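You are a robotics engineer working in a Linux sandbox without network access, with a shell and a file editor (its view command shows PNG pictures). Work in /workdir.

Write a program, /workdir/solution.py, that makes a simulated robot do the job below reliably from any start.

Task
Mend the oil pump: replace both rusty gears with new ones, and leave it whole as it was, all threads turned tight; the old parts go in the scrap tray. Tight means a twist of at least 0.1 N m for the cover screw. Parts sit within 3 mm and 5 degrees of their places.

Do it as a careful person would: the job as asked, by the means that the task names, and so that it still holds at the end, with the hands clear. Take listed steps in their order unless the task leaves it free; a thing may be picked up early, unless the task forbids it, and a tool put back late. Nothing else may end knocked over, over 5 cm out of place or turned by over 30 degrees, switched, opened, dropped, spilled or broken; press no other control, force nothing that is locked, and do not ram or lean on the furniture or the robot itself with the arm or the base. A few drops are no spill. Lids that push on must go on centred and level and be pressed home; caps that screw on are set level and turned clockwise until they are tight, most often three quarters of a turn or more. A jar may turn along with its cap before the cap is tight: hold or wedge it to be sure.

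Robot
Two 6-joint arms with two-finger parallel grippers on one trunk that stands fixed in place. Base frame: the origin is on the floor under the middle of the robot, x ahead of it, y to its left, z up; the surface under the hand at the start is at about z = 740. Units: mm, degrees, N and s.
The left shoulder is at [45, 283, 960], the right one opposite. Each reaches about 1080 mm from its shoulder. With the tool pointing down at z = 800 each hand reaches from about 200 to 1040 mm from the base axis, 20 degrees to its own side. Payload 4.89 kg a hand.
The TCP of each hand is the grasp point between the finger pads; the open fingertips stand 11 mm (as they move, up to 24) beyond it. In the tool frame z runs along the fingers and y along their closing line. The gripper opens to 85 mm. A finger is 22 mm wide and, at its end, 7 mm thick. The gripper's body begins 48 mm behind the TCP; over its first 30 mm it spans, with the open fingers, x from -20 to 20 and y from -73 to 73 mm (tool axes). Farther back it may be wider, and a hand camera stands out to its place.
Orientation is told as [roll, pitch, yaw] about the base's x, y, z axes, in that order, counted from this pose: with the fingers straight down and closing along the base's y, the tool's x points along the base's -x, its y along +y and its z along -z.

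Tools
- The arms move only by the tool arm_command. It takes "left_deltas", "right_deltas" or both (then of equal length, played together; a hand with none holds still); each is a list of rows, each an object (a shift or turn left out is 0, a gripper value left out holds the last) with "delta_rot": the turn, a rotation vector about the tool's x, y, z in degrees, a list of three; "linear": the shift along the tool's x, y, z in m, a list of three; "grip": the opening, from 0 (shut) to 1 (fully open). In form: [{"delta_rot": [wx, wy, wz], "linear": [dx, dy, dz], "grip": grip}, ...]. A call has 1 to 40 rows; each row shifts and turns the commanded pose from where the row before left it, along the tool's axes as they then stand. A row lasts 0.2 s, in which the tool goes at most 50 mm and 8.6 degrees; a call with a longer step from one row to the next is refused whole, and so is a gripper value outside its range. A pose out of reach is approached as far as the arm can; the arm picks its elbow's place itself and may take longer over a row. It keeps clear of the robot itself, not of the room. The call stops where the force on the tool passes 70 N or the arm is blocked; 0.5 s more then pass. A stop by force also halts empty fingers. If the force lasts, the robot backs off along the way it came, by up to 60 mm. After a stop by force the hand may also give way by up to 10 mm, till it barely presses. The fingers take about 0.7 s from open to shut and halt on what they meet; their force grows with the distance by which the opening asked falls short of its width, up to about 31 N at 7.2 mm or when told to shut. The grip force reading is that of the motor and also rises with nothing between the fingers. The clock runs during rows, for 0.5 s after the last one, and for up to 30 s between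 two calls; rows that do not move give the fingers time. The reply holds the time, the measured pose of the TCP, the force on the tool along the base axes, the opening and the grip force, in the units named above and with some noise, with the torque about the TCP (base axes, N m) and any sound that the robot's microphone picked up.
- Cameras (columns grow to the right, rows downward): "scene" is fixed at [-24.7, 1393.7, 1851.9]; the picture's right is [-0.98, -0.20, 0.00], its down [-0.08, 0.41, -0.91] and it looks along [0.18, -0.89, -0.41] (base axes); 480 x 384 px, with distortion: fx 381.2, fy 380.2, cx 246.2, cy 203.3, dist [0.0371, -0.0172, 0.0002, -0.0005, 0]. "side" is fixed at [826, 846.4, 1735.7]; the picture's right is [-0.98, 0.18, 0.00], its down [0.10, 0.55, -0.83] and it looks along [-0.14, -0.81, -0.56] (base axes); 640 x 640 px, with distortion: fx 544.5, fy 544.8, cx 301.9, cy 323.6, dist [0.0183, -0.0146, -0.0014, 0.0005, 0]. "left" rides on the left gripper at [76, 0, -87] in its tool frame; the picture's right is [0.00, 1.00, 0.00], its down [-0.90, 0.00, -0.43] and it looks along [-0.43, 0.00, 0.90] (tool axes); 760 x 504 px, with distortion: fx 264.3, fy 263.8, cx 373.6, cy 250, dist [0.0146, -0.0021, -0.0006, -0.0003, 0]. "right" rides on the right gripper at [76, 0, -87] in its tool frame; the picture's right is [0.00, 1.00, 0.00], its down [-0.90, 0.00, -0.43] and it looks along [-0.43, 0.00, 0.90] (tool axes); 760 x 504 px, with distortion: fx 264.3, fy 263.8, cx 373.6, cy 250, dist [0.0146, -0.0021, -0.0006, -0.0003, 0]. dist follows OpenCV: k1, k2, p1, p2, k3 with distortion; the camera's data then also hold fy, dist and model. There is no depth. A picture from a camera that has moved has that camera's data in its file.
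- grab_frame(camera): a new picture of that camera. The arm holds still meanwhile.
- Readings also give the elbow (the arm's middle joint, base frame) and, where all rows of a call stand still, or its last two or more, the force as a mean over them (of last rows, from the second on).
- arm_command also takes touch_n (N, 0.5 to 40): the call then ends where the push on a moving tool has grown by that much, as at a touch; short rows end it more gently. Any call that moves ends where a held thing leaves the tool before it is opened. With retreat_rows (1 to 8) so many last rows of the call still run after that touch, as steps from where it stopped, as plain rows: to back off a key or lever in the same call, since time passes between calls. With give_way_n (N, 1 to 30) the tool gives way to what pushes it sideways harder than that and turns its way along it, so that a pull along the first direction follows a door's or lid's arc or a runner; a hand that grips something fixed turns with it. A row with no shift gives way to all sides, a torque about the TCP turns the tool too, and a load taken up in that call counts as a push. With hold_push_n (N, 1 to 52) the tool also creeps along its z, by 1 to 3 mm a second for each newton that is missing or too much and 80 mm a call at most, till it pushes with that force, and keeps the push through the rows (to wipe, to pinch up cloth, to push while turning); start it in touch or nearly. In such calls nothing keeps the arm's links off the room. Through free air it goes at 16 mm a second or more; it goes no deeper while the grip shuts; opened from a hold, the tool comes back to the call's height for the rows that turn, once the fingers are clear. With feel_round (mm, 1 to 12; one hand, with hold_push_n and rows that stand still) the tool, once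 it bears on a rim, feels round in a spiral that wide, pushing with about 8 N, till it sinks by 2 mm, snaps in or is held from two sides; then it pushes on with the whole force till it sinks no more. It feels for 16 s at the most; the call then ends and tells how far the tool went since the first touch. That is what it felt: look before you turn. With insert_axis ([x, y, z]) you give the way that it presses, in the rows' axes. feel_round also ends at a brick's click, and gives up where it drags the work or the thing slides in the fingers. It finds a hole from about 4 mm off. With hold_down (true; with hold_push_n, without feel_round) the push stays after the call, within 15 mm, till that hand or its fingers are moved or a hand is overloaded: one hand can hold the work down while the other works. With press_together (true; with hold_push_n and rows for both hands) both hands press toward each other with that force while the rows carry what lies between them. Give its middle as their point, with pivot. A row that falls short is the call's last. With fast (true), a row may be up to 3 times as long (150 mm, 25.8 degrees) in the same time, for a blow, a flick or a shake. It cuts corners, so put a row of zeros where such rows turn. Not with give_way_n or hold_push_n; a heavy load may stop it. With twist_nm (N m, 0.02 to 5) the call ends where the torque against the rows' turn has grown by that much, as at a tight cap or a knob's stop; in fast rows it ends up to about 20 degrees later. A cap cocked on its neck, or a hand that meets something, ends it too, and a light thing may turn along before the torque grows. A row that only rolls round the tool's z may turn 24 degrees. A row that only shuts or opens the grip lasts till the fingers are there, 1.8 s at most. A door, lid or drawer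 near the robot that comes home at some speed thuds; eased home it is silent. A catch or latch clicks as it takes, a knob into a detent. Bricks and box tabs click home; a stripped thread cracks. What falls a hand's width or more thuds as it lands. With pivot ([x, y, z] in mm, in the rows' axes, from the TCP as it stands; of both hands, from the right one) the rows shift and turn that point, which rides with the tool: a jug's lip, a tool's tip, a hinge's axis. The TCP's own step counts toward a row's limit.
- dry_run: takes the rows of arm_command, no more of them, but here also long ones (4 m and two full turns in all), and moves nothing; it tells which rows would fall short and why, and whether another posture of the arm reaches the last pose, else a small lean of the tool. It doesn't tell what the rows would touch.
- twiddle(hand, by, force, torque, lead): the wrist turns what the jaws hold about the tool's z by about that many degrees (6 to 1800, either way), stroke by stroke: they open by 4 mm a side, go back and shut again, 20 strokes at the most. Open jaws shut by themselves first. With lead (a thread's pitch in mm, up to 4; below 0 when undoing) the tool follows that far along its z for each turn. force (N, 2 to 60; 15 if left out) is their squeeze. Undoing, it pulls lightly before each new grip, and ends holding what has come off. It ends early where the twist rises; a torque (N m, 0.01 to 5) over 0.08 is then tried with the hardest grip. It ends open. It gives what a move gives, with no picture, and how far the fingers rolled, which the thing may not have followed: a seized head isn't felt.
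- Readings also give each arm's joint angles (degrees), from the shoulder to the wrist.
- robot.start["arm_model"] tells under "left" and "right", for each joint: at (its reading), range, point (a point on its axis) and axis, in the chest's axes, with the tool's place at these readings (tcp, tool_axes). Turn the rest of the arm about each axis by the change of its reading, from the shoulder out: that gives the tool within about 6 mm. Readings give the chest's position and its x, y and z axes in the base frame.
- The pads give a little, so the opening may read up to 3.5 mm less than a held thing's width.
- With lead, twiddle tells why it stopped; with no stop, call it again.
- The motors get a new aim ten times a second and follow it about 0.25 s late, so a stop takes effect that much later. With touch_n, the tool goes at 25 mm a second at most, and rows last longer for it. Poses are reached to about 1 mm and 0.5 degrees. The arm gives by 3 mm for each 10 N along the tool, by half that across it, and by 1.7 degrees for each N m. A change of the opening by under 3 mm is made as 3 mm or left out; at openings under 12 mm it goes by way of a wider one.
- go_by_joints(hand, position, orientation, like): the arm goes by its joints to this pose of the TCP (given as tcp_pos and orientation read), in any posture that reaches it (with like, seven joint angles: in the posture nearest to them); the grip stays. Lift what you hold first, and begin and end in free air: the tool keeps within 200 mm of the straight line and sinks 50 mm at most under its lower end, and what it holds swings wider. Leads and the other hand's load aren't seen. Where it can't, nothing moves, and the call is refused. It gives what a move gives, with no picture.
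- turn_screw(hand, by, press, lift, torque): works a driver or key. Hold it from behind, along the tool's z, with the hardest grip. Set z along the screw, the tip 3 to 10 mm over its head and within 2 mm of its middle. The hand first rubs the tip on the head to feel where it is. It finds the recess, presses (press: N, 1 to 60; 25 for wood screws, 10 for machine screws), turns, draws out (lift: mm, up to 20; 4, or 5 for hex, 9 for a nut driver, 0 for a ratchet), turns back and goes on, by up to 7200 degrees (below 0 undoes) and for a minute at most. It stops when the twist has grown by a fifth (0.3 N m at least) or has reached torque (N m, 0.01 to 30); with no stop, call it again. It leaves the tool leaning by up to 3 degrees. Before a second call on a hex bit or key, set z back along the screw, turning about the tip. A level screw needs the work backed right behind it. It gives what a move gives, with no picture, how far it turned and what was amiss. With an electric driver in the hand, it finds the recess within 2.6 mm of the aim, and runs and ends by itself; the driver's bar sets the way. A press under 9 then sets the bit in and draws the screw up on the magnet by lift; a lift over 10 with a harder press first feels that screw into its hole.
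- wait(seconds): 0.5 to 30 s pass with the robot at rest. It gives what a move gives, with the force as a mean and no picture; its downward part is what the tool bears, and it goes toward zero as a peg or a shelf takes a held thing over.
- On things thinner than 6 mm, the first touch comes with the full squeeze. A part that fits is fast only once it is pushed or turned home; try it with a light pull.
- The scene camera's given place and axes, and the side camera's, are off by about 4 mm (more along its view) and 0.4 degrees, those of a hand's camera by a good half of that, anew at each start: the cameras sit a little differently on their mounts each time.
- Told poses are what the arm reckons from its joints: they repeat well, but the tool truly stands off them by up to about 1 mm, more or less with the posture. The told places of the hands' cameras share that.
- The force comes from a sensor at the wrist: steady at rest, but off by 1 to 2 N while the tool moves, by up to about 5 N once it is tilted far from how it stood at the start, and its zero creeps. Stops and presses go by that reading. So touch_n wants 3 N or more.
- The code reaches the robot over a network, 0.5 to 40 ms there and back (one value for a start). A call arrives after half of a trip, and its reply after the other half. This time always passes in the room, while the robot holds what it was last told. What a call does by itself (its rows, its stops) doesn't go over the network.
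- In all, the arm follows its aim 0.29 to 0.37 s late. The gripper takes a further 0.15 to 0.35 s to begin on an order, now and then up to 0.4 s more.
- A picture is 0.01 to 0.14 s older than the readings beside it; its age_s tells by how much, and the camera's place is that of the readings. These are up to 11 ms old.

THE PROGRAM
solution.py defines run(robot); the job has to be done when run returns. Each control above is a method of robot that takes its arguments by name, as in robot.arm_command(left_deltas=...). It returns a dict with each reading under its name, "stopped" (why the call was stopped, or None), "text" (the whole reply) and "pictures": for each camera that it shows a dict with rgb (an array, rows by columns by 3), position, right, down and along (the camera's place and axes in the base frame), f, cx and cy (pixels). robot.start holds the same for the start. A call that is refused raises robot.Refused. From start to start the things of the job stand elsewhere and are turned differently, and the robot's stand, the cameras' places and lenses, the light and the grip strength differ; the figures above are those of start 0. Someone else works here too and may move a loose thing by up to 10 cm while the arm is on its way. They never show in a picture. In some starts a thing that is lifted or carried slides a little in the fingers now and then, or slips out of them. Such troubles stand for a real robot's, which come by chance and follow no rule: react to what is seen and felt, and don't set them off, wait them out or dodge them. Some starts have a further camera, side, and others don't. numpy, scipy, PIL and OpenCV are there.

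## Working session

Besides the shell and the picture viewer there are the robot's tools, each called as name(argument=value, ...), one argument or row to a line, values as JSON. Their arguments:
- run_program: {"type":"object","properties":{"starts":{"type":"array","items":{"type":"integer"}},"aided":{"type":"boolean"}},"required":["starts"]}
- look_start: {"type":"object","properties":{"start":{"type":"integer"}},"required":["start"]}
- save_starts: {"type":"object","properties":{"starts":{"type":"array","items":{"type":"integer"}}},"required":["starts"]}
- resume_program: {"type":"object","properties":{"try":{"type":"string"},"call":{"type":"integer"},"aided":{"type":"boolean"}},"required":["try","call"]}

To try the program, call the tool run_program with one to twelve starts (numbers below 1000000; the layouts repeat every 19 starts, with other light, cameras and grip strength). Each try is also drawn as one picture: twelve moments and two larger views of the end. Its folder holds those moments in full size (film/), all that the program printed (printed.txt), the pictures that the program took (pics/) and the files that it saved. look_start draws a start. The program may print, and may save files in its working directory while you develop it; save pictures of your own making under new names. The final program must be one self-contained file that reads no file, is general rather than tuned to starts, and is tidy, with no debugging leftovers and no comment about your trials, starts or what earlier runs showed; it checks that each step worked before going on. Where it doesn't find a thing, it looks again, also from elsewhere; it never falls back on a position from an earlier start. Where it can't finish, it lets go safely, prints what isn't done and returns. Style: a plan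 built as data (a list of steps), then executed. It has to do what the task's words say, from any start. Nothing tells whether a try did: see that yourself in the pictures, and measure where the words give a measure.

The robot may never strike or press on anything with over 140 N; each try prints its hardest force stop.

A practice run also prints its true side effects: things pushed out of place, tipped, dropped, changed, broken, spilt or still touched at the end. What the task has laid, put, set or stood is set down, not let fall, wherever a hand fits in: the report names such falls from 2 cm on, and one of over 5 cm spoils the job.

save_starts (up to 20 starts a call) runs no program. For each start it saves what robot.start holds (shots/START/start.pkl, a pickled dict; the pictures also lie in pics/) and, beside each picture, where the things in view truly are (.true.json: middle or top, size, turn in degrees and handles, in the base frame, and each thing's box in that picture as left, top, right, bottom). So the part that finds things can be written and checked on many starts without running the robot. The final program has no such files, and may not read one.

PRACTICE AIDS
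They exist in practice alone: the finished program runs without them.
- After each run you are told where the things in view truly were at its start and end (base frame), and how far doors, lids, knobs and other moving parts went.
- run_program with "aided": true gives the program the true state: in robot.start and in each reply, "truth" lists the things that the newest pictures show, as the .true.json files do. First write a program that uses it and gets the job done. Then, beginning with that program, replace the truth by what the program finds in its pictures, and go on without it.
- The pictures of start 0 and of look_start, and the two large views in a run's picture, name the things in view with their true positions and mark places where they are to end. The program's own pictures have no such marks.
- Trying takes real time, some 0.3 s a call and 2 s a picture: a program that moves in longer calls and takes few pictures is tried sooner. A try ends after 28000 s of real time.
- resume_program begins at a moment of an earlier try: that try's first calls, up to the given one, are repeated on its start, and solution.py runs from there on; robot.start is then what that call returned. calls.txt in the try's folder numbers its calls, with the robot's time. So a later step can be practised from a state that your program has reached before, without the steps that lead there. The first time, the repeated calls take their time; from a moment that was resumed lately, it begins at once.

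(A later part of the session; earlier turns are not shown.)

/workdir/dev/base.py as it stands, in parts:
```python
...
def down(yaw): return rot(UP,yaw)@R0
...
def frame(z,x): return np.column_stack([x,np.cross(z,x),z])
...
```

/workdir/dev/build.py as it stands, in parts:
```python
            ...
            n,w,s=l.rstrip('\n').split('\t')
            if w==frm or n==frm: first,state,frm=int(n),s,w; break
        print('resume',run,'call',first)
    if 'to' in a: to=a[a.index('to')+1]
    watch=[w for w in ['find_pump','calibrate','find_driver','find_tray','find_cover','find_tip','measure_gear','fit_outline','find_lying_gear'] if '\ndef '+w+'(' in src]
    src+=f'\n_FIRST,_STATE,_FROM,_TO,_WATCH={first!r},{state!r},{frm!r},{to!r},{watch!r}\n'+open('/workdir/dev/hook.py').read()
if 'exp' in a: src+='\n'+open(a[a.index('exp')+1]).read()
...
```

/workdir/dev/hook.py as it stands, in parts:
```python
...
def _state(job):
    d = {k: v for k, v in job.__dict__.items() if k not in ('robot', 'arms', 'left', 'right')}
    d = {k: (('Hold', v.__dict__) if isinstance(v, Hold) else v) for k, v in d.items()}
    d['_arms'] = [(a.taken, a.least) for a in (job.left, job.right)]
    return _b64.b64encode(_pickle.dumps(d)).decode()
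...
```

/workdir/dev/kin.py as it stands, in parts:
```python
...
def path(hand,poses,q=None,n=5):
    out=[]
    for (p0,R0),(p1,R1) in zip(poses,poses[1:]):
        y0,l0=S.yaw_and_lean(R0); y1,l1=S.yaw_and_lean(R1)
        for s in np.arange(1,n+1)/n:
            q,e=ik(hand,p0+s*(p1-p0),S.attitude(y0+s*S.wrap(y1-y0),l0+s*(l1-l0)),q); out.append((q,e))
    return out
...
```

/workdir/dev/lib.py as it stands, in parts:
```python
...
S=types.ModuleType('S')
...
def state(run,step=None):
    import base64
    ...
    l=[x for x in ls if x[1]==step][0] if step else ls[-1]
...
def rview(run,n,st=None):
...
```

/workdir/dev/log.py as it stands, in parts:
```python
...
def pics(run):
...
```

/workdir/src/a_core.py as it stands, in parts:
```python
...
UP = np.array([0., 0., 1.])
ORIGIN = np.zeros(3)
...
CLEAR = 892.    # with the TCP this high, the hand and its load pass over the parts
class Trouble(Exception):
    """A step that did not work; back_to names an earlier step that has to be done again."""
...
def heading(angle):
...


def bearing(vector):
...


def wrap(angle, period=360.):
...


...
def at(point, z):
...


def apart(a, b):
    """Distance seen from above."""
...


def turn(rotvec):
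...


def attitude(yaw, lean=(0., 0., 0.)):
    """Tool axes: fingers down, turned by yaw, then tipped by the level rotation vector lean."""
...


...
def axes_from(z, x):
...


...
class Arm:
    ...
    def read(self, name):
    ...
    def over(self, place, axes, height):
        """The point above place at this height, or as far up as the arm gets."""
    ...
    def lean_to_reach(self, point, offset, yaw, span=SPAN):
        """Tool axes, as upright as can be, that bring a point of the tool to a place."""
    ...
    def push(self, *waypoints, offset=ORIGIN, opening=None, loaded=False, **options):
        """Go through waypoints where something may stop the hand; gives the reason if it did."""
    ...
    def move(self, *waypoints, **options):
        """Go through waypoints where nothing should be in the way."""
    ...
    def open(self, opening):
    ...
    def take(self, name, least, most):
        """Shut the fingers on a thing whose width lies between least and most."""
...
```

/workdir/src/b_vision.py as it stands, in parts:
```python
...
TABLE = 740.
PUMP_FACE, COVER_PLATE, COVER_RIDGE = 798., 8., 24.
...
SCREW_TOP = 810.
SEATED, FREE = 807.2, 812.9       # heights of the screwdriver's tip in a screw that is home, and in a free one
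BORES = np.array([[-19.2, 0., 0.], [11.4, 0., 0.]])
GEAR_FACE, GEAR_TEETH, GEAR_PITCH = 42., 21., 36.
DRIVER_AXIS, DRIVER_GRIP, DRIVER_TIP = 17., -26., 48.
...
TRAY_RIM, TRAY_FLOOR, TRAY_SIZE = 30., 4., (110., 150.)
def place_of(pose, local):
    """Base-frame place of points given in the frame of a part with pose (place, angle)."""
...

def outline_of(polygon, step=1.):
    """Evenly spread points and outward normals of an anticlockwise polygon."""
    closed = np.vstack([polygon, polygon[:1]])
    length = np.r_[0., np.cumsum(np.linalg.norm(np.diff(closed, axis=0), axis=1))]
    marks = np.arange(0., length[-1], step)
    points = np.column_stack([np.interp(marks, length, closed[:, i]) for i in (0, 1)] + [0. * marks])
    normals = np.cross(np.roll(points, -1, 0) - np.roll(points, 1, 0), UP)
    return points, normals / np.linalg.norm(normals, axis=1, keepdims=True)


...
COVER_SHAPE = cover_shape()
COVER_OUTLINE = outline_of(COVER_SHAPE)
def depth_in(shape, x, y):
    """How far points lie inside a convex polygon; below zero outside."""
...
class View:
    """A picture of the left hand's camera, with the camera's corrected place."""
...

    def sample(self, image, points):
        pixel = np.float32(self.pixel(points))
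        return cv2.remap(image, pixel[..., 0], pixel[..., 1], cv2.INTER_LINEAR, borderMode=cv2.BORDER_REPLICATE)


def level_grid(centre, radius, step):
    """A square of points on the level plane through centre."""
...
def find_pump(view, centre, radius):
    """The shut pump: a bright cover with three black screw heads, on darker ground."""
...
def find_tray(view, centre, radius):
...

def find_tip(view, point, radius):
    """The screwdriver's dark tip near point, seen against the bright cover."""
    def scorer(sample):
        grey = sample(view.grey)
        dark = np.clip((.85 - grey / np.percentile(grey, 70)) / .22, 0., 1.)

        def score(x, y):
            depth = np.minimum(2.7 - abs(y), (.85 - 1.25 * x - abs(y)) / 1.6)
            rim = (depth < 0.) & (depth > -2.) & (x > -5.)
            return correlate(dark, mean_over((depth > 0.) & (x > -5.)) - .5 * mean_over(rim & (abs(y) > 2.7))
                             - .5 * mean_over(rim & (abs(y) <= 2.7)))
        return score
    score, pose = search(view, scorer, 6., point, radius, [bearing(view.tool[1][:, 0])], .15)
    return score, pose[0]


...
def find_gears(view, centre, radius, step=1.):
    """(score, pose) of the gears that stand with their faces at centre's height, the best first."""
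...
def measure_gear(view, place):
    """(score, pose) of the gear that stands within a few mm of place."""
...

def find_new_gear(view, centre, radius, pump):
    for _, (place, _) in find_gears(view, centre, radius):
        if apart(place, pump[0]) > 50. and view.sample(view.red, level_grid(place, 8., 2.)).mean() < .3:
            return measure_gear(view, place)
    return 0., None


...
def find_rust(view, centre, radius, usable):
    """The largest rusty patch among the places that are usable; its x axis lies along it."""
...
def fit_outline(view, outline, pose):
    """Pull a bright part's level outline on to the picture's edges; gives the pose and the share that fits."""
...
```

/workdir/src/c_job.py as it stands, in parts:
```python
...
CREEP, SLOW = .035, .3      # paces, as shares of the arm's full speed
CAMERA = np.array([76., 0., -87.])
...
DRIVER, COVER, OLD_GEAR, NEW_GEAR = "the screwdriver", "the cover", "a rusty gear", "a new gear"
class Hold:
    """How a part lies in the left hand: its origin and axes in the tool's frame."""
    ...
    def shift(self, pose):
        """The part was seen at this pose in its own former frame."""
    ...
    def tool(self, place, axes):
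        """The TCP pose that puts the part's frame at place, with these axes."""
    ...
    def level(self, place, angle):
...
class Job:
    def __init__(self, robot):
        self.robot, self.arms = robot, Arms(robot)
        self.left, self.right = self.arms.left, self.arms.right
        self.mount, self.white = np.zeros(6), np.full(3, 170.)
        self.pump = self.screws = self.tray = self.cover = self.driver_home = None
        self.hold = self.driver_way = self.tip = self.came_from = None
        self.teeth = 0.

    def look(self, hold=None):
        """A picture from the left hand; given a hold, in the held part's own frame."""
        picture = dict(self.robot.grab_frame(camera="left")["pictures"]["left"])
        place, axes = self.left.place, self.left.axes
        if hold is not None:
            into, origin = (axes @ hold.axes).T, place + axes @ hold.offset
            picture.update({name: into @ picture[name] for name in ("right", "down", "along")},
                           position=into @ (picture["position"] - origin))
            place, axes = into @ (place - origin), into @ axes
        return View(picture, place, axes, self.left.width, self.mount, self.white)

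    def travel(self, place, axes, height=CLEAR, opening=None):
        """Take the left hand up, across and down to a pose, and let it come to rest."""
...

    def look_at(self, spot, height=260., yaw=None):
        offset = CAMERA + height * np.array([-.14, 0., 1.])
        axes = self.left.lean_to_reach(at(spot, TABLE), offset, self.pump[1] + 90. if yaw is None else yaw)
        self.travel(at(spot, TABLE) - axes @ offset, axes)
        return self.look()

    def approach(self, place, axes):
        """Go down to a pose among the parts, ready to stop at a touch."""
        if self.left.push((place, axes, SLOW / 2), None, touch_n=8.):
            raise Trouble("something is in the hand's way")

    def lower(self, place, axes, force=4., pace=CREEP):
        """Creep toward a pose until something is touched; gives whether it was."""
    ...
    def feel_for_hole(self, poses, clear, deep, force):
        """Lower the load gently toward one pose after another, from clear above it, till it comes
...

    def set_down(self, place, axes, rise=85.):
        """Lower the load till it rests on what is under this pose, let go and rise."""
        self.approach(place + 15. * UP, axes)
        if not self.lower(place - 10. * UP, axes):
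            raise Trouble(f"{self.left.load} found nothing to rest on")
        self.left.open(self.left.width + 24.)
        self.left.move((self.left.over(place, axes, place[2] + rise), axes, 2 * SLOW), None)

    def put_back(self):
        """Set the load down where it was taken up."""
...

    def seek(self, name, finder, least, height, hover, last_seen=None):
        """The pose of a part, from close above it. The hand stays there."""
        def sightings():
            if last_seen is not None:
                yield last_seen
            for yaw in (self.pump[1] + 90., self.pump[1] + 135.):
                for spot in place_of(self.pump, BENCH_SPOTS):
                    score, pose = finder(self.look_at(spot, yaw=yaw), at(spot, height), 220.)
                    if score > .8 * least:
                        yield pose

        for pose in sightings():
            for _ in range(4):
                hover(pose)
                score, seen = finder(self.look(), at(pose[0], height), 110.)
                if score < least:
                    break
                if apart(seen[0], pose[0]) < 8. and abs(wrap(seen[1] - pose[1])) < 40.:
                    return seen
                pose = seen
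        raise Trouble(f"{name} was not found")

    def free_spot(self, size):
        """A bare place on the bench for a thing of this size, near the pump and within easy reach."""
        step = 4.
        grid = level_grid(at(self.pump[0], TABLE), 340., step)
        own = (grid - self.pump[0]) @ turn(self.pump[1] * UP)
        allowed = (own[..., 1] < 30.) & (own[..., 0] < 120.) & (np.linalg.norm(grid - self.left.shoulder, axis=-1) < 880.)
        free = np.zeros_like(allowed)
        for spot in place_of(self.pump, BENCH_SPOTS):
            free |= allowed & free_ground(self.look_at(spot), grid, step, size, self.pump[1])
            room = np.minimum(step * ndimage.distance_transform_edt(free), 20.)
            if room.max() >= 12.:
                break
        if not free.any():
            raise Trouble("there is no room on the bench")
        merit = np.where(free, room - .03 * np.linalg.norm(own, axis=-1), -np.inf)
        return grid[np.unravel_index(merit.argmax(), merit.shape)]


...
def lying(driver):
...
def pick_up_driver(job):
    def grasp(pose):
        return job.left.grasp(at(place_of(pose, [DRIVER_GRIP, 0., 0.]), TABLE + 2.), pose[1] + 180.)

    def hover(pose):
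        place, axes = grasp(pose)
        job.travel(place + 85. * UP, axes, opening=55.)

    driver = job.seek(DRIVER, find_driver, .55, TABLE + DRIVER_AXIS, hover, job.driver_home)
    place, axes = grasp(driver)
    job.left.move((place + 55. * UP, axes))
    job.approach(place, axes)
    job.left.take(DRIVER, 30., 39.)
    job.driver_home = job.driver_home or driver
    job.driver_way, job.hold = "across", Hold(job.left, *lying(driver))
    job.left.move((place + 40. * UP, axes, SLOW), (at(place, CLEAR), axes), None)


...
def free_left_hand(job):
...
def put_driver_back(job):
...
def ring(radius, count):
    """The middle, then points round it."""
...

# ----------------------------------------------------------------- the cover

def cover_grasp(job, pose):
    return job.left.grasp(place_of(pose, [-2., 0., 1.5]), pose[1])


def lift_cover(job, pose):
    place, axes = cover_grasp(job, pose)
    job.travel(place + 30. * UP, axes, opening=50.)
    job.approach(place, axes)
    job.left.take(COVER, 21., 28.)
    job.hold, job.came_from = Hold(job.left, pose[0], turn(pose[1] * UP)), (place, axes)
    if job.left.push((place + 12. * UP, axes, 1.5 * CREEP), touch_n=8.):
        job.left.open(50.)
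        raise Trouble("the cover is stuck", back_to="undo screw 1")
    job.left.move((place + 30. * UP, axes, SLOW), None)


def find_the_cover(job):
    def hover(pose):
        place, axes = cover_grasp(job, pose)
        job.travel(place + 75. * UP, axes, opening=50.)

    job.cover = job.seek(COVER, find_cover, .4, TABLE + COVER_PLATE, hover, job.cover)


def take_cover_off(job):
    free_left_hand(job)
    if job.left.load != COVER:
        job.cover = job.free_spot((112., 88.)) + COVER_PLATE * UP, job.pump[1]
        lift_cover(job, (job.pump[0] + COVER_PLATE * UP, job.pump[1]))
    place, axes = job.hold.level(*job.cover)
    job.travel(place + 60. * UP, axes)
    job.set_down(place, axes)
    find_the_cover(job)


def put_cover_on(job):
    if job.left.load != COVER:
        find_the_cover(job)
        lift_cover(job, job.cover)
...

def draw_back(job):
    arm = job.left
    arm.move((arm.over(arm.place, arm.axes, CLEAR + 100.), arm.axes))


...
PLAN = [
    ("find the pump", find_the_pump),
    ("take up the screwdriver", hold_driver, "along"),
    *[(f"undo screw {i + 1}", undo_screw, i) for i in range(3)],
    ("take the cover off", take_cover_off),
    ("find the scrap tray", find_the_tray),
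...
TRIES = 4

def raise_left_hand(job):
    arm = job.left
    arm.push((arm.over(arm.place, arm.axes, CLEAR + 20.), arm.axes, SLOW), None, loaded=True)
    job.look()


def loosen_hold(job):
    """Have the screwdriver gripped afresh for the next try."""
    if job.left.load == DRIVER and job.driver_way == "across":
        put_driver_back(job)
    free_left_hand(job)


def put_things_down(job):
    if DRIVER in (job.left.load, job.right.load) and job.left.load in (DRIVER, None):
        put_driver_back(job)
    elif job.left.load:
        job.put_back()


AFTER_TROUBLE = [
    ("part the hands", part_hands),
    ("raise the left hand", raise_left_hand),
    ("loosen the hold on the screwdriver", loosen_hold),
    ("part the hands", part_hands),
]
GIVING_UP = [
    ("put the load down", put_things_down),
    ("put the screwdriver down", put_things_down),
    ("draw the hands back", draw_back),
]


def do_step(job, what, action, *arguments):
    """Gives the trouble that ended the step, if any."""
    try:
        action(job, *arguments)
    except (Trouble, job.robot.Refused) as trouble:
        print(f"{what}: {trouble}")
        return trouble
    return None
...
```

View /tmp/m.png

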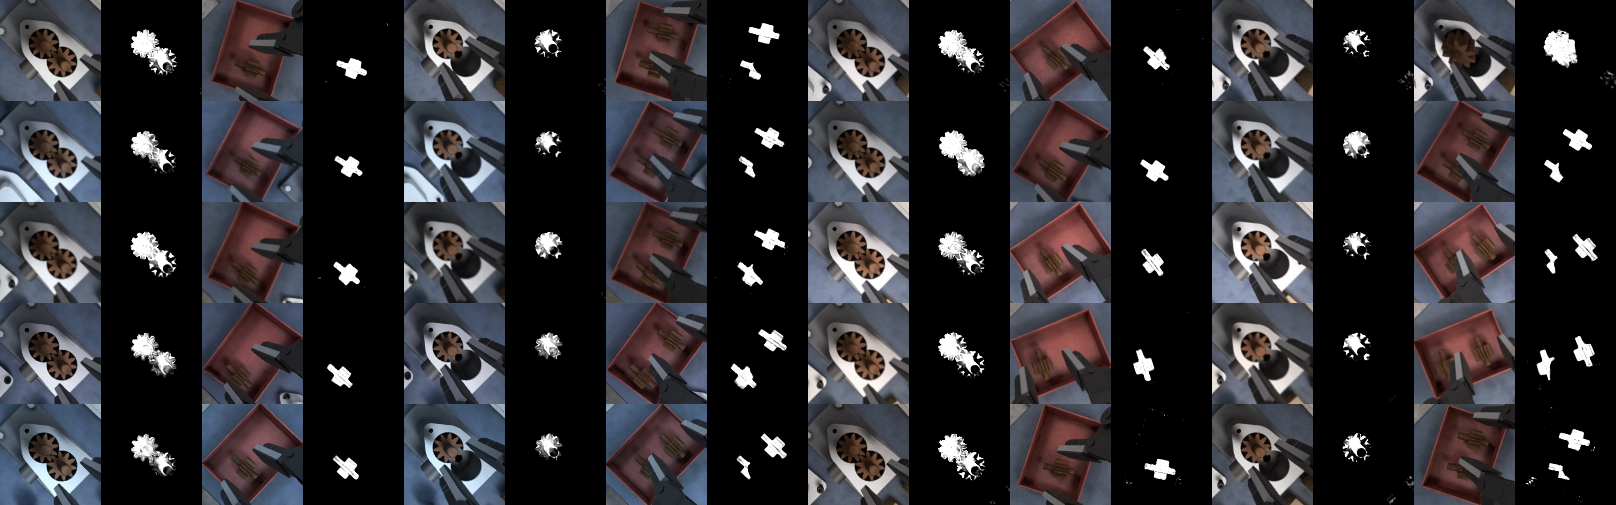

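```bash
cd /workdir && cp -r src src_v3 && python3 - <<'EOF'
import re
def sub(path, old, new, count=1):
    s=open(path).read()
    assert s.count(old)>=1, old
    if count==1: assert s.count(old)==1, ('many',old)
    open(path,'w').write(s.replace(old,new))
B,C='src/b_vision.py','src/c_job.py'
sub(B,"GEAR_FACE, GEAR_TEETH, GEAR_PITCH = 42., 21., 36.","GEAR_FACE, GEAR_TEETH, GEAR_RADIUS, GEAR_PITCH = 42., 21., 17.5, 36.\nGEAR_AREA = 1150.                 # of a lying gear, seen from above")
sub(B,'''def outline_of(''','''def local_of(pose, points):
    return (points - pose[0]) @ turn(pose[1] * UP)


def outline_of(''')
sub(B,'''    def sample(self, image, points):''','''    def through(self, points, height):
        """Where the lines of sight to points pass a height."""
        return self.place + (points - self.place) * (height - self.place[2]) / (points[..., 2:] - self.place[2])

    def sample(self, image, points):''')
sub(B,'''def find_tip(''','''def in_tray(view, tray, points):
    own = local_of(tray, view.through(points, TABLE + TRAY_RIM))
    return (abs(own[..., 0]) < TRAY_SIZE[0] / 2) & (abs(own[..., 1]) < TRAY_SIZE[1] / 2)


def find_tip(''')
sub(B,'''def find_new_gear(view, centre, radius, pump):
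    for _, (place, _) in find_gears(view, centre, radius):
        if apart(place, pump[0]) > 50. and view.sample(view.red, level_grid(place, 8., 2.)).mean() < .3:
''','''def seated_gear(view, face):
    """The pose of the gear that sits in the bore at face, or None."""
    score, pose = measure_gear(view, face)
    return pose if score > .45 and apart(pose[0], face) < 2. else None


def find_new_gear(view, centre, radius, pump):
    for _, (place, _) in find_gears(view, centre, radius):
        if apart(place, pump[0]) > 50. and view.sample(view.red, level_grid(place, 8., 2.)).mean() < .3:
''')

sub(C,'''        self.hold = self.driver_way = self.tip = self.came_from = None
''','''        self.view = self.hold = self.driver_way = self.tip = self.came_from = None
''')
sub(C,'''        return View(picture, place, axes, self.left.width, self.mount, self.white)
''','''        self.view = View(picture, place, axes, self.left.width, self.mount, self.white)
        return self.view
''')
sub(C,'''    def look_at(self, spot, height=260., yaw=None):
        offset = CAMERA + height * np.array([-.14, 0., 1.])
        axes = self.left.lean_to_reach(at(spot, TABLE), offset, self.pump[1] + 90. if yaw is None else yaw)
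        self.travel(at(spot, TABLE) - axes @ offset, axes)
        return self.look()

    def approach(self, place, axes):
        """Go down to a pose among the parts, ready to stop at a touch."""
        if self.left.push((place, axes, SLOW / 2), None, touch_n=8.):
            raise Trouble("something is in the hand's way")
''','''    def aim(self, spot, height=260., yaw=None):
        """Bring the camera over a spot of the bench."""
        offset = CAMERA + height * np.array([-.14, 0., 1.])
        axes = self.left.lean_to_reach(at(spot, TABLE), offset, self.pump[1] + 90. if yaw is None else yaw)
        self.travel(at(spot, TABLE) - axes @ offset, axes)

    def look_at(self, spot, height=260., yaw=None):
        self.aim(spot, height, yaw)
        return self.look()

    def approach(self, place, axes, slack=0.):
        """Go down to a pose among the parts, ready to stop at a touch.
        A touch within slack of it will do; gives how far above the pose the hand then stays."""
        if not self.left.push((place, axes, SLOW / 2), None, touch_n=8.):
            return ORIGIN
        rise = self.left.place[2] - place[2] + 4.
        if rise > slack:
            raise Trouble("something is in the hand's way")
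        self.left.move((place + rise * UP, axes), None)
        return rise * UP

    def pick(self, name, widths, part, place, axes, slack=0.):
        """Go down to a pose and take hold of a part, given by its place and axes."""
        rise = self.approach(place, axes, slack)
        self.left.take(name, *widths)
        self.hold, self.came_from = Hold(self.left, part[0] + rise, part[1]), (place + rise, axes)

    def lift(self, height):
        place, axes = self.came_from
        self.left.move((place + height * UP, axes, SLOW), None)
''')
sub(C,'''    def set_down(self, place, axes, rise=85.):
        """Lower the load till it rests on what is under this pose, let go and rise."""
        self.approach(place + 15. * UP, axes)
        if not self.lower(place - 10. * UP, axes):
            raise Trouble(f"{self.left.load} found nothing to rest on")
        self.left.open(self.left.width + 24.)
        self.left.move((self.left.over(place, axes, place[2] + rise), axes, 2 * SLOW), None)
''','''    def set_down(self, place, axes, slack=15.):
        """Lower the load till it rests on what is under this pose, let go and rise."""
        self.approach(place + slack * UP, axes)
        if not self.lower(place - slack * UP, axes):
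            raise Trouble(f"{self.left.load} found nothing to rest on")
        self.left.open(min(self.left.width + 24., 72.))
        self.left.move((self.left.over(place, axes, place[2] + 85.), axes, 2 * SLOW), None)
''')
sub(C,'''    def seek(self, name, finder, least, height, hover, last_seen=None):
        """The pose of a part, from close above it. The hand stays there."""
''','''    def seek(self, name, finder, least, height, hover=None, last_seen=None):
        """The pose of a part, from close above it, where the hand stays."""
''')
sub(C,'''                hover(pose)
                score, seen''','''                hover(pose) if hover else self.aim(pose[0])
                score, seen''')
sub(C,'''    def free_spot(self, size):
        """A bare place on the bench for a thing of this size, near the pump and within easy reach."""
        step = 4.
        grid = level_grid(at(self.pump[0], TABLE), 340., step)
        own = (grid - self.pump[0]) @ turn(self.pump[1] * UP)
        allowed = (own[..., 1] < 30.) & (own[..., 0] < 120.) & (np.linalg.norm(grid - self.left.shoulder, axis=-1) < 880.)
''','''    def free_spot(self, size, behind=30.):
        """A bare place for a thing of this size, near the pump, at most so far behind it and in easy reach."""
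        step = 4.
        grid = level_grid(at(self.pump[0], TABLE), 340., step)
        own, reach = local_of(self.pump, grid), np.linalg.norm(grid - self.left.shoulder, axis=-1)
        allowed = (own[..., 1] < behind) & (own[..., 0] < 120.) & (reach < 880.)
''')
sub(C,'''    driver = job.seek(DRIVER, find_driver, .55, TABLE + DRIVER_AXIS, hover, job.driver_home)
    place, axes = grasp(driver)
    job.left.move((place + 55. * UP, axes))
    job.approach(place, axes)
    job.left.take(DRIVER, 30., 39.)
    job.driver_home = job.driver_home or driver
    job.driver_way, job.hold = "across", Hold(job.left, *lying(driver))
    job.left.move((place + 40. * UP, axes, SLOW), (at(place, CLEAR), axes), None)
''','''    driver = job.seek(DRIVER, find_driver, .5, TABLE + DRIVER_AXIS, hover, job.driver_home)
    place, axes = grasp(driver)
    job.left.move((place + 55. * UP, axes))
    job.pick(DRIVER, (30., 39.), lying(driver), place, axes, slack=18.)
    job.driver_home, job.driver_way = job.driver_home or driver, "across"
    job.lift(45.)
''')
s=open(C).read()
a=s.index("# ----------------------------------------------------------------- the cover"); b=s.index("def draw_back(job)")
new='''# ----------------------------------------------------------------- the cover

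def cover_grasp(job, pose):
    return job.left.grasp(place_of(pose, [-2., 0., 1.5]), pose[1])


def hover_over_cover(job, pose):
    place, axes = cover_grasp(job, pose)
    job.travel(place + 75. * UP, axes, opening=50.)


def cover_seat(job):
    return job.pump[0] + COVER_PLATE * UP, job.pump[1]


def is_seated(job, cover):
    return apart(cover[0], job.pump[0]) < 3. and abs(wrap(cover[1] - job.pump[1])) < 5.


def cover_on_pump(job):
    """The cover's pose if it lies on the pump, in its seat or askew; else None."""
    seat = cover_seat(job)
    hover_over_cover(job, seat)
    score, cover = find_pump(job.look(), at(seat[0], SCREW_TOP), 40.)
    if score < .3:
        return None
    return seat if is_seated(job, cover) else (at(cover[0], seat[0][2]), cover[1])


def find_the_cover(job):
    job.cover = job.seek(COVER, find_cover, .4, TABLE + COVER_PLATE, lambda pose: hover_over_cover(job, pose), job.cover)


def lift_cover(job, pose):
    place, axes = cover_grasp(job, pose)
    job.travel(place + 45. * UP, axes, opening=50.)
    job.pick(COVER, (21., 28.), frame(pose), place, axes, slack=22.)
    if job.left.push((job.left.place + 12. * UP, axes, 1.5 * CREEP), touch_n=8.):
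        job.left.open(50.)
        raise Trouble("the cover is stuck", back_to=None if job.cover else "undo screw 1")
    job.lift(30.)


def take_cover_off(job):
    free_left_hand(job)
    if job.left.load == COVER:
        job.put_back()
    cover = cover_on_pump(job)
    if cover:
        spot = job.free_spot((112., 88.)) + COVER_PLATE * UP, job.pump[1]
        lift_cover(job, cover)
        job.cover = spot
        place, axes = job.hold.level(*spot)
        job.travel(place + 60. * UP, axes)
        job.set_down(place, axes, slack=15. if is_seated(job, cover) else 30.)
    find_the_cover(job)


def put_cover_on(job):
    seat, angle = cover_seat(job)
    if job.left.load != COVER:
        take_cover_off(job)
        lift_cover(job, job.cover)
    place, axes = job.hold.level(seat, angle)
    job.travel(place + 32. * UP, axes)
    job.hold.shift(fit_outline(job.look(job.hold), COVER_OUTLINE, (ORIGIN, 0.))[0])
    place, axes = job.feel_for_hole([job.hold.level(seat + aside, angle) for aside in ring(1.2, 6)], 27., 8., 4.)
    job.lower(place - 6. * UP, axes, 8.)
    if job.left.place[2] > place[2] + 6.:
        job.put_back()
        raise Trouble("the cover did not go on")
    job.left.open(50.)
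    job.screws[:, 2] = FREE
    cover = cover_on_pump(job)
    if not (cover and is_seated(job, cover)):
        raise Trouble("the cover is not in its seat")


# ----------------------------------------------------------------- the gears

def fish_up(job, name, gear):
    """Take up a fallen gear from above, by whichever two sides the fingers get down to."""
    tips, foot = np.array([0., 0., Arm.FINGER]), gear[0] + (2. - GEAR_RADIUS) * UP
    for yaw, opening in ((0., 56.), (90., 74.), (45., 70.), (-45., 70.)):
        axes = job.left.lean_to_reach(foot, tips, job.pump[1] + 90. + wrap(gear[1] + yaw - job.pump[1] - 90., 180.))
        place = foot - axes @ tips
        job.travel(place + 65. * UP, axes, opening=opening)
        try:
            job.pick(name, (9., 60.), frame(gear), place, axes, slack=22.)
            return job.lift(60.)
        except Trouble as trouble:
            print(f"{name}: {trouble}")
    raise Trouble(f"{name} could not be taken up")


def find_the_tray(job, hover=None):
    def finder(view, centre, radius):
        score, (place, angle) = find_tray(view, centre, radius)
        return score, (place, job.pump[1] + wrap(angle - job.pump[1], 180.))

    job.tray = job.seek("the scrap tray", finder, .5, TABLE + TRAY_RIM, hover, job.tray)


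def count_scrap(job):
    find_the_tray(job)
    step = 1.5
    grid = level_grid(at(job.tray[0], TABLE + TRAY_FLOOR + GEAR_RADIUS), 100., step)
    return round(np.sum(job.view.sample(job.view.rust, grid) * in_tray(job.view, job.tray, grid)) * step ** 2 / GEAR_AREA)


def find_stray_gear(job, filled):
    """A rusty gear that lies neither in the tray nor in one of the filled bores."""
    def finder(view, centre, radius):
        def usable(grid):
            aside = [np.linalg.norm(view.through(grid, PUMP_FACE) - face, axis=-1) > GEAR_RADIUS + 2. for face in filled]
            return np.all([~in_tray(view, job.tray, grid), local_of(job.pump, grid)[..., 1] < 120.] + aside, 0)

        score, gear = find_rust(view, centre, radius, usable)
        above = view.through(gear[0], PUMP_FACE + GEAR_RADIUS)
        if depth_in(COVER_SHAPE, *local_of(job.pump, above)[:2]) > -3.:
            return find_rust(view, above, 40., usable)
        return score, gear

    return job.seek(OLD_GEAR, finder, .45, TABLE + GEAR_RADIUS, last_seen=job.pump)


def lay_in_tray(job, place, axes, slack):
    """Set the load down at a place and with axes given in the tray's frame."""
    def laid(tray):
        return job.hold.tool(at(place_of(tray, place), TABLE + TRAY_FLOOR + place[2]), turn(tray[1] * UP) @ axes)

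    find_the_tray(job, lambda tray: job.travel(laid(tray)[0] + 60. * UP, laid(tray)[1]))
    job.set_down(*laid(job.tray), slack)


def scrap_gear(job, index):
    if job.left.load:
        job.put_back()
    faces, side = place_of(job.pump, BORES), 1. if index else -1.
    place, axes = job.left.grasp(faces[index] + 1.5 * UP, job.pump[1] + 180.)
    job.travel(place + 55. * UP, axes, opening=26.)
    view = job.look()
    if seated_gear(view, faces[index]):
        job.pick(OLD_GEAR, (9., 14.), frame((faces[index] - GEAR_FACE * UP, job.pump[1])), place, axes)
        job.left.move((place + 25. * UP, axes, .1))
        lay_in_tray(job, [22., 31. * side, 3.], turn([0., -30., 0.]), 15.)
    elif count_scrap(job) <= index:
        fish_up(job, OLD_GEAR, find_stray_gear(job, [face for face in faces if seated_gear(view, face)]))
        lay_in_tray(job, [0., 33. * side, GEAR_RADIUS], attitude(90.) @ job.hold.axes, 35.)
    if count_scrap(job) <= index:
        raise Trouble("the rusty gear does not lie in the tray")


def stand_gear_up(job):
    """Lay a fallen gear with its stub toward the robot, take it at a slant, roll it upright and set it down."""
    def seek(last_seen):
        return job.seek(NEW_GEAR, find_lying_gear, .6, TABLE + GEAR_RADIUS, last_seen=last_seen)

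    front, gear = job.pump[1] - 90., seek(None)
    spot = job.free_spot((84., 84.), behind=-55.)
    fish_up(job, NEW_GEAR, seek(gear))
    place, axes = job.hold.level(spot + GEAR_RADIUS * UP, front)
    job.travel(place + 60. * UP, axes)
    job.set_down(place, axes, slack=25.)
    gear = seek((spot, front))
    if abs(wrap(gear[1] - front)) > 40.:
        raise Trouble("the gear lies the wrong way round")
    place, axes = job.left.grasp(at(gear[0], TABLE + 2.), gear[1], 50.)
    job.travel(place + 60. * UP, axes, opening=54.)
    job.pick(NEW_GEAR, (30., 39.), frame(gear), place, axes)
    job.lift(60.)
    place, axes = job.hold.tool(spot + (GEAR_FACE - GEAR_TEETH / 2) * UP, axes_from(heading(front), UP))
    job.travel(place + 60. * UP, axes)
    job.set_down(place, axes)


def pick_up_new_gear(job):
    def grasp(pose):
        return job.left.grasp(pose[0] + 1.5 * UP, bearing(pose[0] - job.left.shoulder) + 212., 30.)

    def hover(pose):
        place, axes = grasp(pose)
        job.travel(place + 50. * UP, axes, opening=40.)

    def seek():
        return job.seek(NEW_GEAR, lambda *where: find_new_gear(*where, job.pump), .5, TABLE + GEAR_FACE, hover)

    try:
        gear = seek()
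    except Trouble:
        stand_gear_up(job)
        gear = seek()
    job.pick(NEW_GEAR, (9., 14.), frame(gear), *grasp(gear))
    job.lift(50.)


def insert_gear(job, face, angle, twists):
    angle += GEAR_PITCH * np.round((job.pump[1] - 10. - bearing(-job.hold.axes[0]) - angle) / GEAR_PITCH)
    poses = [job.hold.level(face, angle + twist) for twist in twists]
    poses += [job.hold.level(face + aside, angle) for aside in ring(1.3, 6)[1:]]
    job.travel(poses[0][0] + 50. * UP, poses[0][1])
    job.approach(poses[0][0] + 31. * UP, poses[0][1])
    place, axes = job.feel_for_hole(poses, GEAR_TEETH + 6., GEAR_TEETH - 4., 4.)
    job.lower(place - 6. * UP, axes, 10.)
    if job.left.place[2] > place[2] + 9.:
        raise Trouble("the gear did not go in")
    job.left.open(26.)
    job.left.move((place + 50. * UP, axes), None)


def fit_gear(job, index):
    """The second gear goes in with a gap facing the first one's tooth."""
    if job.left.load:
        job.put_back()
    face = place_of(job.pump, BORES[index])
    gear = seated_gear(job.look_at(face, 240.), face)
    if not gear:
        pick_up_new_gear(job)
        insert_gear(job, face, job.pump[1] + index * (GEAR_PITCH / 2 - job.teeth), (0., 5., -5.) if index else (0.,))
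        gear = seated_gear(job.look(), face)
    if not gear:
        raise Trouble("the gear does not sit in its bore")
    job.teeth = gear[1] - job.pump[1]


'''
s=s[:a]+new+s[b:]
a=s.index("def raise_left_hand(job)")
s=s[:a]+'''def raise_left_hand(job):
    arm = job.left
    arm.push((arm.over(arm.place, arm.axes, CLEAR + 20.), arm.axes, SLOW), None, loaded=True)


def put_part_back(job):
    if job.left.load not in (DRIVER, None):
        job.put_back()


def loosen_hold(job):
    """Have the screwdriver gripped afresh for the next try."""
    if job.left.load == DRIVER and job.driver_way == "across":
        put_driver_back(job)
    free_left_hand(job)


def put_driver_down(job):
    if DRIVER in (job.left.load, job.right.load):
        put_driver_back(job)


AFTER_TROUBLE = [       # each with the try from which on it is done
    (1, "part the hands", part_hands),
    (1, "raise the left hand", raise_left_hand),
    (1, "put the part back", put_part_back),
    (2, "loosen the hold on the screwdriver", loosen_hold),
    (2, "part the hands", part_hands),
    (TRIES, "put the screwdriver down", put_driver_down),
    (TRIES, "draw the hands back", draw_back),
]


def do_step(job, what, action, *arguments):
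    """Gives the trouble that ended the step, if any."""
    try:
        action(job, *arguments)
    except (Trouble, job.robot.Refused) as trouble:
        print(f"{what}: {trouble}")
        return trouble
    return None


def run(robot):
    job, names = Job(robot), [step[0] for step in PLAN]
    number, tries = 0, [0] * len(PLAN)
    while number < len(PLAN):
        trouble = do_step(job, *PLAN[number])
        if trouble is None:
            number += 1
            continue
        tries[number] += 1
        for first_try, *step in AFTER_TROUBLE:
            if tries[number] >= first_try:
                do_step(job, *step)
        if tries[number] == TRIES:
            print("Not done:", ", ".join(names[number:]))
            return
        number = names.index(getattr(trouble, "back_to", None) or names[number])
    print("The pump is mended.")
'''
open(C,'w').write(s)
sub(B,'''def local_of(''','''def frame(pose):
    return pose[0], turn(pose[1] * UP)


def local_of(''')
EOF
grep -n "put_back()" src/c_job.py
```

```text
515:        job.put_back()
538:        job.put_back()
606:        job.put_back()
682:        job.put_back()
725:        job.put_back()
```

```bash
cd /workdir && cat > dev/ed.py <<'EOF'
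def sub(path, old, new):
    s=open(path).read()
    assert s.count(old)==1, (s.count(old),old)
    open(path,'w').write(s.replace(old,new))
def between(path, a, b, new):
    s=open(path).read(); assert s.count(a)==1,(s.count(a),a); i=s.index(a); j=s.index(b,i+1)
    open(path,'w').write(s[:i]+new+s[j:])
A,B,C='/workdir/src/a_core.py','/workdir/src/b_vision.py','/workdir/src/c_job.py'
EOF
python3 - <<'EOF'
import sys; sys.path.insert(0,'/workdir/dev')
from ed import *
sub(C,"                hover(pose) if hover else self.aim(pose[0])\n","                hover(pose)\n")
sub(C,'''        """The pose of a part, from close above it, where the hand stays."""
''','''        """The pose of a part, from close above it, where the hand stays."""
        hover = hover or (lambda pose: self.aim(pose[0]))

''')
between(C,"def take_cover_off(job):","def put_cover_on",'''def take_cover_off(job):
    free_left_hand(job)
    cover = None if job.left.load else cover_on_pump(job)
    if cover or job.left.load:
        spot = job.free_spot((112., 88.)) + COVER_PLATE * UP, job.pump[1]
        if cover:
            lift_cover(job, cover)
        job.cover = spot
        place, axes = job.hold.level(*spot)
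        job.travel(place + 60. * UP, axes)
        job.set_down(place, axes)
    find_the_cover(job)


''')
sub(C,"def set_down(self, place, axes, slack=15.):","def set_down(self, place, axes):")
sub(C,'''        self.approach(place + slack * UP, axes)
        if not self.lower(place - slack * UP, axes):''','''        self.approach(place + 25. * UP, axes)
        if not self.lower(place - 20. * UP, axes):''')
sub(C,"    job.set_down(place, axes, slack=25.)\n","    job.set_down(place, axes)\n")
between(C,"def lay_in_tray(","def stand_gear_up",'''def pick_up_old_gear(job, index):
    """Take a rusty gear out of its bore, or from where it has fallen; gives False if it is in the tray already.
    The hold's frame is the one that is to lie level on the tray's floor."""
    faces = place_of(job.pump, BORES)
    place, axes = job.left.grasp(faces[index] + 1.5 * UP, job.pump[1] + 180.)
    job.travel(place + 55. * UP, axes, opening=26.)
    view = job.look()
    if seated_gear(view, faces[index]):
        leaning = turn(job.pump[1] * UP) @ turn([0., 30., 0.])
        job.pick(OLD_GEAR, (9., 14.), (faces[index] - GEAR_FACE * UP - leaning @ [22., 0., 3.], leaning), place, axes)
        job.left.move((place + 25. * UP, axes, .1))
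    elif count_scrap(job) <= index:
        fish_up(job, OLD_GEAR, find_stray_gear(job, [face for face in faces if seated_gear(view, face)]))
        job.hold.shift((-GEAR_RADIUS * UP, 90.))


def scrap_gear(job, index):
    def laid(tray):
        return job.hold.level(at(place_of(tray, [0., 31. if index else -31., 0.]), TABLE + TRAY_FLOOR), tray[1])

    def hover(tray):
        place, axes = laid(tray)
        job.travel(place + 60. * UP, axes)

    if not job.left.load:
        pick_up_old_gear(job, index)
    if job.left.load:
        find_the_tray(job, hover)
        job.set_down(*laid(job.tray))
    if count_scrap(job) <= index:
        raise Trouble("the rusty gear does not lie in the tray")


''')
sub(C,"from where it has fallen; gives False if it is in the tray already.","from where it has fallen, unless that is the tray.")
sub(C,'''    (1, "put the part back", put_part_back),
''','')
sub(C,'''    (TRIES, "put the screwdriver down"''','''    (TRIES, "put the part back", put_part_back),
    (TRIES, "put the screwdriver down"''')
sub('/workdir/dev/hook.py',"('robot', 'arms', 'left', 'right')","('robot', 'arms', 'left', 'right', 'view')")
sub('/workdir/dev/build.py',"'find_lying_gear']","'find_lying_gear','find_rust','count_scrap']")
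EOF
python3 dev/build.py; cat > dev/t_misc.py <<'EOF'
import sys; sys.path.insert(0,'/workdir/dev')
from lib import *
for run in sorted(x.split('/')[-1] for p in sys.argv[1:] for x in glob.glob('/workdir/runs/'+p+'*')):
    st=state(run); out=[]; rust=[]
    for n,(f,last,d) in LOG.pics(run).items():
        w=[x.split(':')[0] for x in d['where']]
        if w[-2] in('fit_gear','put_cover_on') or (w[-2]=='scrap_gear' and np.linalg.norm((np.array(last['left_tcp_pos'])-st['pump'][0])[:2])<45):
            if last['left_finger_force']>8: continue
            v=rview(run,n,st); s,p=S.find_pump(v,S.at(st['pump'][0],S.SCREW_TOP),40.)
            out.append('%s %.2f'%(w[-2][:3],s)+(' d%.1f a%.1f'%(S.apart(p[0],st['pump'][0]),S.wrap(p[1]-st['pump'][1])) if s>.25 else ''))
        if w[-2]=='look_at' and st['tray'] is not None and n>20 and len(rust)<6:
            v=rview(run,n,st)
            us=lambda g: ~S.in_tray(v,st['tray'],g)&(S.local_of(st['pump'],g)[...,1]<120)&(np.linalg.norm(v.through(g,798.)-st['pump'][0],axis=-1)>45)
            s,p=S.find_rust(v,S.at(last['left_tcp_pos'],757.5),260.,us); rust.append('%.2f'%s+(str(np.round(S.local_of(st['pump'],p[0])[:2])) if s>.25 else ''))
    print(run,*out,'| rust',*rust)
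EOF
python3 dev/t_misc.py 025
```

```text
UNDEFINED i in top
unused reach in calibrate
unused heads in misses
025_start114 scr 0.25 d41.2 a84.0 scr 0.02 fit -0.00 fit -0.00 put 0.52 d0.8 a-0.0 | rust 0.11 0.10 0.10 0.13 0.10 0.09
025_start115 | rust
025_start116 scr 0.27 d39.8 a132.1 scr 0.01 fit -0.00 | rust 0.05 0.05 0.00 0.00 0.06 0.00
025_start117 scr 0.20 scr 0.03 fit -0.00 | rust 0.08 0.07 0.08 0.01 0.08 0.08
025_start118 scr 0.21 scr -0.00 fit -0.00 | rust 0.08 0.01 0.06 0.02 0.01 0.07
025_start119 scr 0.22 scr -0.00 fit -0.00 fit 0.16 put 0.52 d0.8 a-0.0 | rust 0.05 0.03 0.04 0.00 0.04 0.05
025_start120 scr 0.19 scr -0.00 scr -0.00 scr -0.00 scr -0.00 | rust 0.08 0.07 0.15 0.16
025_start121 | rust
025_start122 scr 0.26 d35.6 a139.8 scr 0.01 fit 0.00 fit 0.16 put 0.51 d0.8 a-0.2 | rust 0.08 0.04 0.06 0.06 0.00 0.07
025_start123 scr 0.12 scr -0.00 fit -0.00 fit 0.16 put 0.51 d0.6 a0.1 | rust 0.07 0.06 0.04 0.00 0.05 0.06
025_start124 scr 0.27 d42.8 a6.9 scr -0.00 fit -0.00 fit 0.16 put 0.53 d0.6 a-0.1 | rust 0.08 0.08 0.08 0.03 0.07 0.07
025_start125 scr 0.25 d43.4 a-107.8 scr 0.02 fit -0.00 fit -0.00 put 0.54 d1.3 a0.2 | rust 0.12 0.12 0.13 0.10 0.11 0.11
```

```bash
cd /workdir && sed -i 's/    if score < .3:\n        return None/X/' src/c_job.py && python3 - <<'EOF'
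import sys; sys.path.insert(0,'/workdir/dev')
from ed import *
sub(C,"    if score < .3:\n        return None","    if score < .35:\n        return None")
sub('/workdir/dev/build.py',"if w==frm or n==frm:","if w==frm or (n==frm and w not in ('part the hands','raise the left hand','loosen the hold on the screwdriver')):")
EOF
for r in 115 117 118 120; do echo $r; cut -f1,2 runs/025_start$r/states.txt | grep -v -e "part the" -e raise -e loosen | tr '\n' ';' | cut -c1-700; echo; done; python3 dev/build.py from 025_start116 214 to "put the cover on"; head -3 runs/025_start116/calls.txt; wc -l runs/025_start116/calls.txt
```

```text
115
0	find the pump;10	take up the screwdriver;38	undo screw 1;41	undo screw 1;69	undo screw 1;97	undo screw 1;125	put the load down;125	put the screwdriver down;125	draw the hands back;

117
0	find the pump;10	take up the screwdriver;38	undo screw 1;69	undo screw 2;88	undo screw 2;121	undo screw 3;138	undo screw 3;187	take the cover off;208	find the scrap tray;215	scrap rusty gear 1;227	scrap rusty gear 2;239	fit new gear 1;248	fit new gear 1;273	fit new gear 2;295	fit new gear 2;317	fit new gear 2;339	fit new gear 2;361	put the load down;375	put the screwdriver down;375	draw the hands back;

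118
0	find the pump;10	take up the screwdriver;37	undo screw 1;66	undo screw 2;93	undo screw 3;120	take the cover off;140	take the cover off;147	find the scrap tray;154	scrap rusty gear 1;166	scrap rusty gear 2;178	fit new gear 1;193	fit new gear 2;215	fit new gear 2;237	fit new gear 2;259	fit new gear 2;281	put the load down;295	put the screwdriver down;295	draw the hands back;

120
0	find the pump;10	take up the screwdriver;40	undo screw 1;63	undo screw 1;94	undo screw 2;120	undo screw 3;146	take the cover off;167	find the scrap tray;174	scrap rusty gear 1;186	scrap rusty gear 2;193	scrap rusty gear 2;198	scrap rusty gear 2;203	scrap rusty gear 2;208	put the load down;222	put the screwdriver down;222	draw the hands back;

resume 025_start116 call 214
UNDEFINED i in top
unused reach in calibrate
unused heads in misses
1 2.7 s arm_command
2 2.8 s grab_frame
3 9.5 s arm_command
295 runs/025_start116/calls.txt
```

resume_program(
  try="025_start116",
  call=214,
  aided=true,
)

```text
start 116: the program ran to its end; ended at 743 s after 162 calls; force stops 0; side effects: none; picture: runs/026_start116/film.png
truly, at the start (base frame, mm): new gear middle [1023.0, 128.0, 768.0], turned 175.0 degrees; new gear middle [653.0, -22.0, 768.0], turned -53.0 degrees; pump cover middle [761.0, -73.0, 810.0], turned -135.0 degrees; cover screw middle [773.0, -29.0, 800.0], turned -135.0 degrees; cover screw middle [805.0, -61.0, 800.0], turned -135.0 degrees; cover screw middle [733.0, -102.0, 800.0], turned -135.0 degrees; scrap tray top [629.0, -159.0, 744.0], turned -152.0 degrees; scrap tray middle [629.0, -159.0, 755.0], turned -152.0 degrees; stubby screwdriver middle [746.0, 65.0, 756.0], turned -114.0 degrees; leaflet middle [890.0, -225.0, 873.0],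 turned -134.0 degrees
truly, at the end (base frame, mm): new gear middle [774.0, -60.0, 784.0], turned -171.0 degrees; new gear middle [753.0, -81.0, 784.0], turned -117.0 degrees; pump cover middle [712.0, 9.0, 752.0], turned -131.0 degrees; cover screw middle [723.0, 55.0, 750.0], turned 23.0 degrees; cover screw middle [756.0, 26.0, 750.0], turned 105.0 degrees; cover screw middle [686.0, -21.0, 750.0], turned 125.0 degrees; rusty gear middle [620.0, -134.0, 761.0], turned -58.0 degrees; rusty gear middle [649.0, -185.0, 761.0], turned -61.0 degrees; scrap tray top [629.0, -159.0, 744.0], turned -152.0 degrees; stubby screwdriver middle [743.0, 60.0, 766.0], turned -116.0 degrees; screw block middle [875.0, 124.0, 747.0], turned -145.0 degrees; gear block middle [935.0, 50.0, 755.0], turned -134.0 degrees; scrap tray middle [629.0, -159.0, 755.0], turned -152.0 degrees; leaflet middle [890.0, -225.0, 873.0], turned -134.0 degrees; precombustion cup middle [975.0, 298.0, 749.0], turned -75.0 degrees; precombustion cup middle [1030.0, 337.0, 749.0], turned -155.0 degrees
put the cover on: the left hand did not get hold of the cover
   at call 310 t 626
put the cover on: the left hand did not get hold of the cover
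   at call 327 t 654
put the cover on: the left hand did not get hold of the cover
   at call 344 t 684
put the cover on: the left hand did not get hold of the cover
   at call 361 t 712
put the screwdriver down: the screwdriver does not lie in its place
   at call 375 t 741
Not done: put the cover on
calls 376 real 542 s
```

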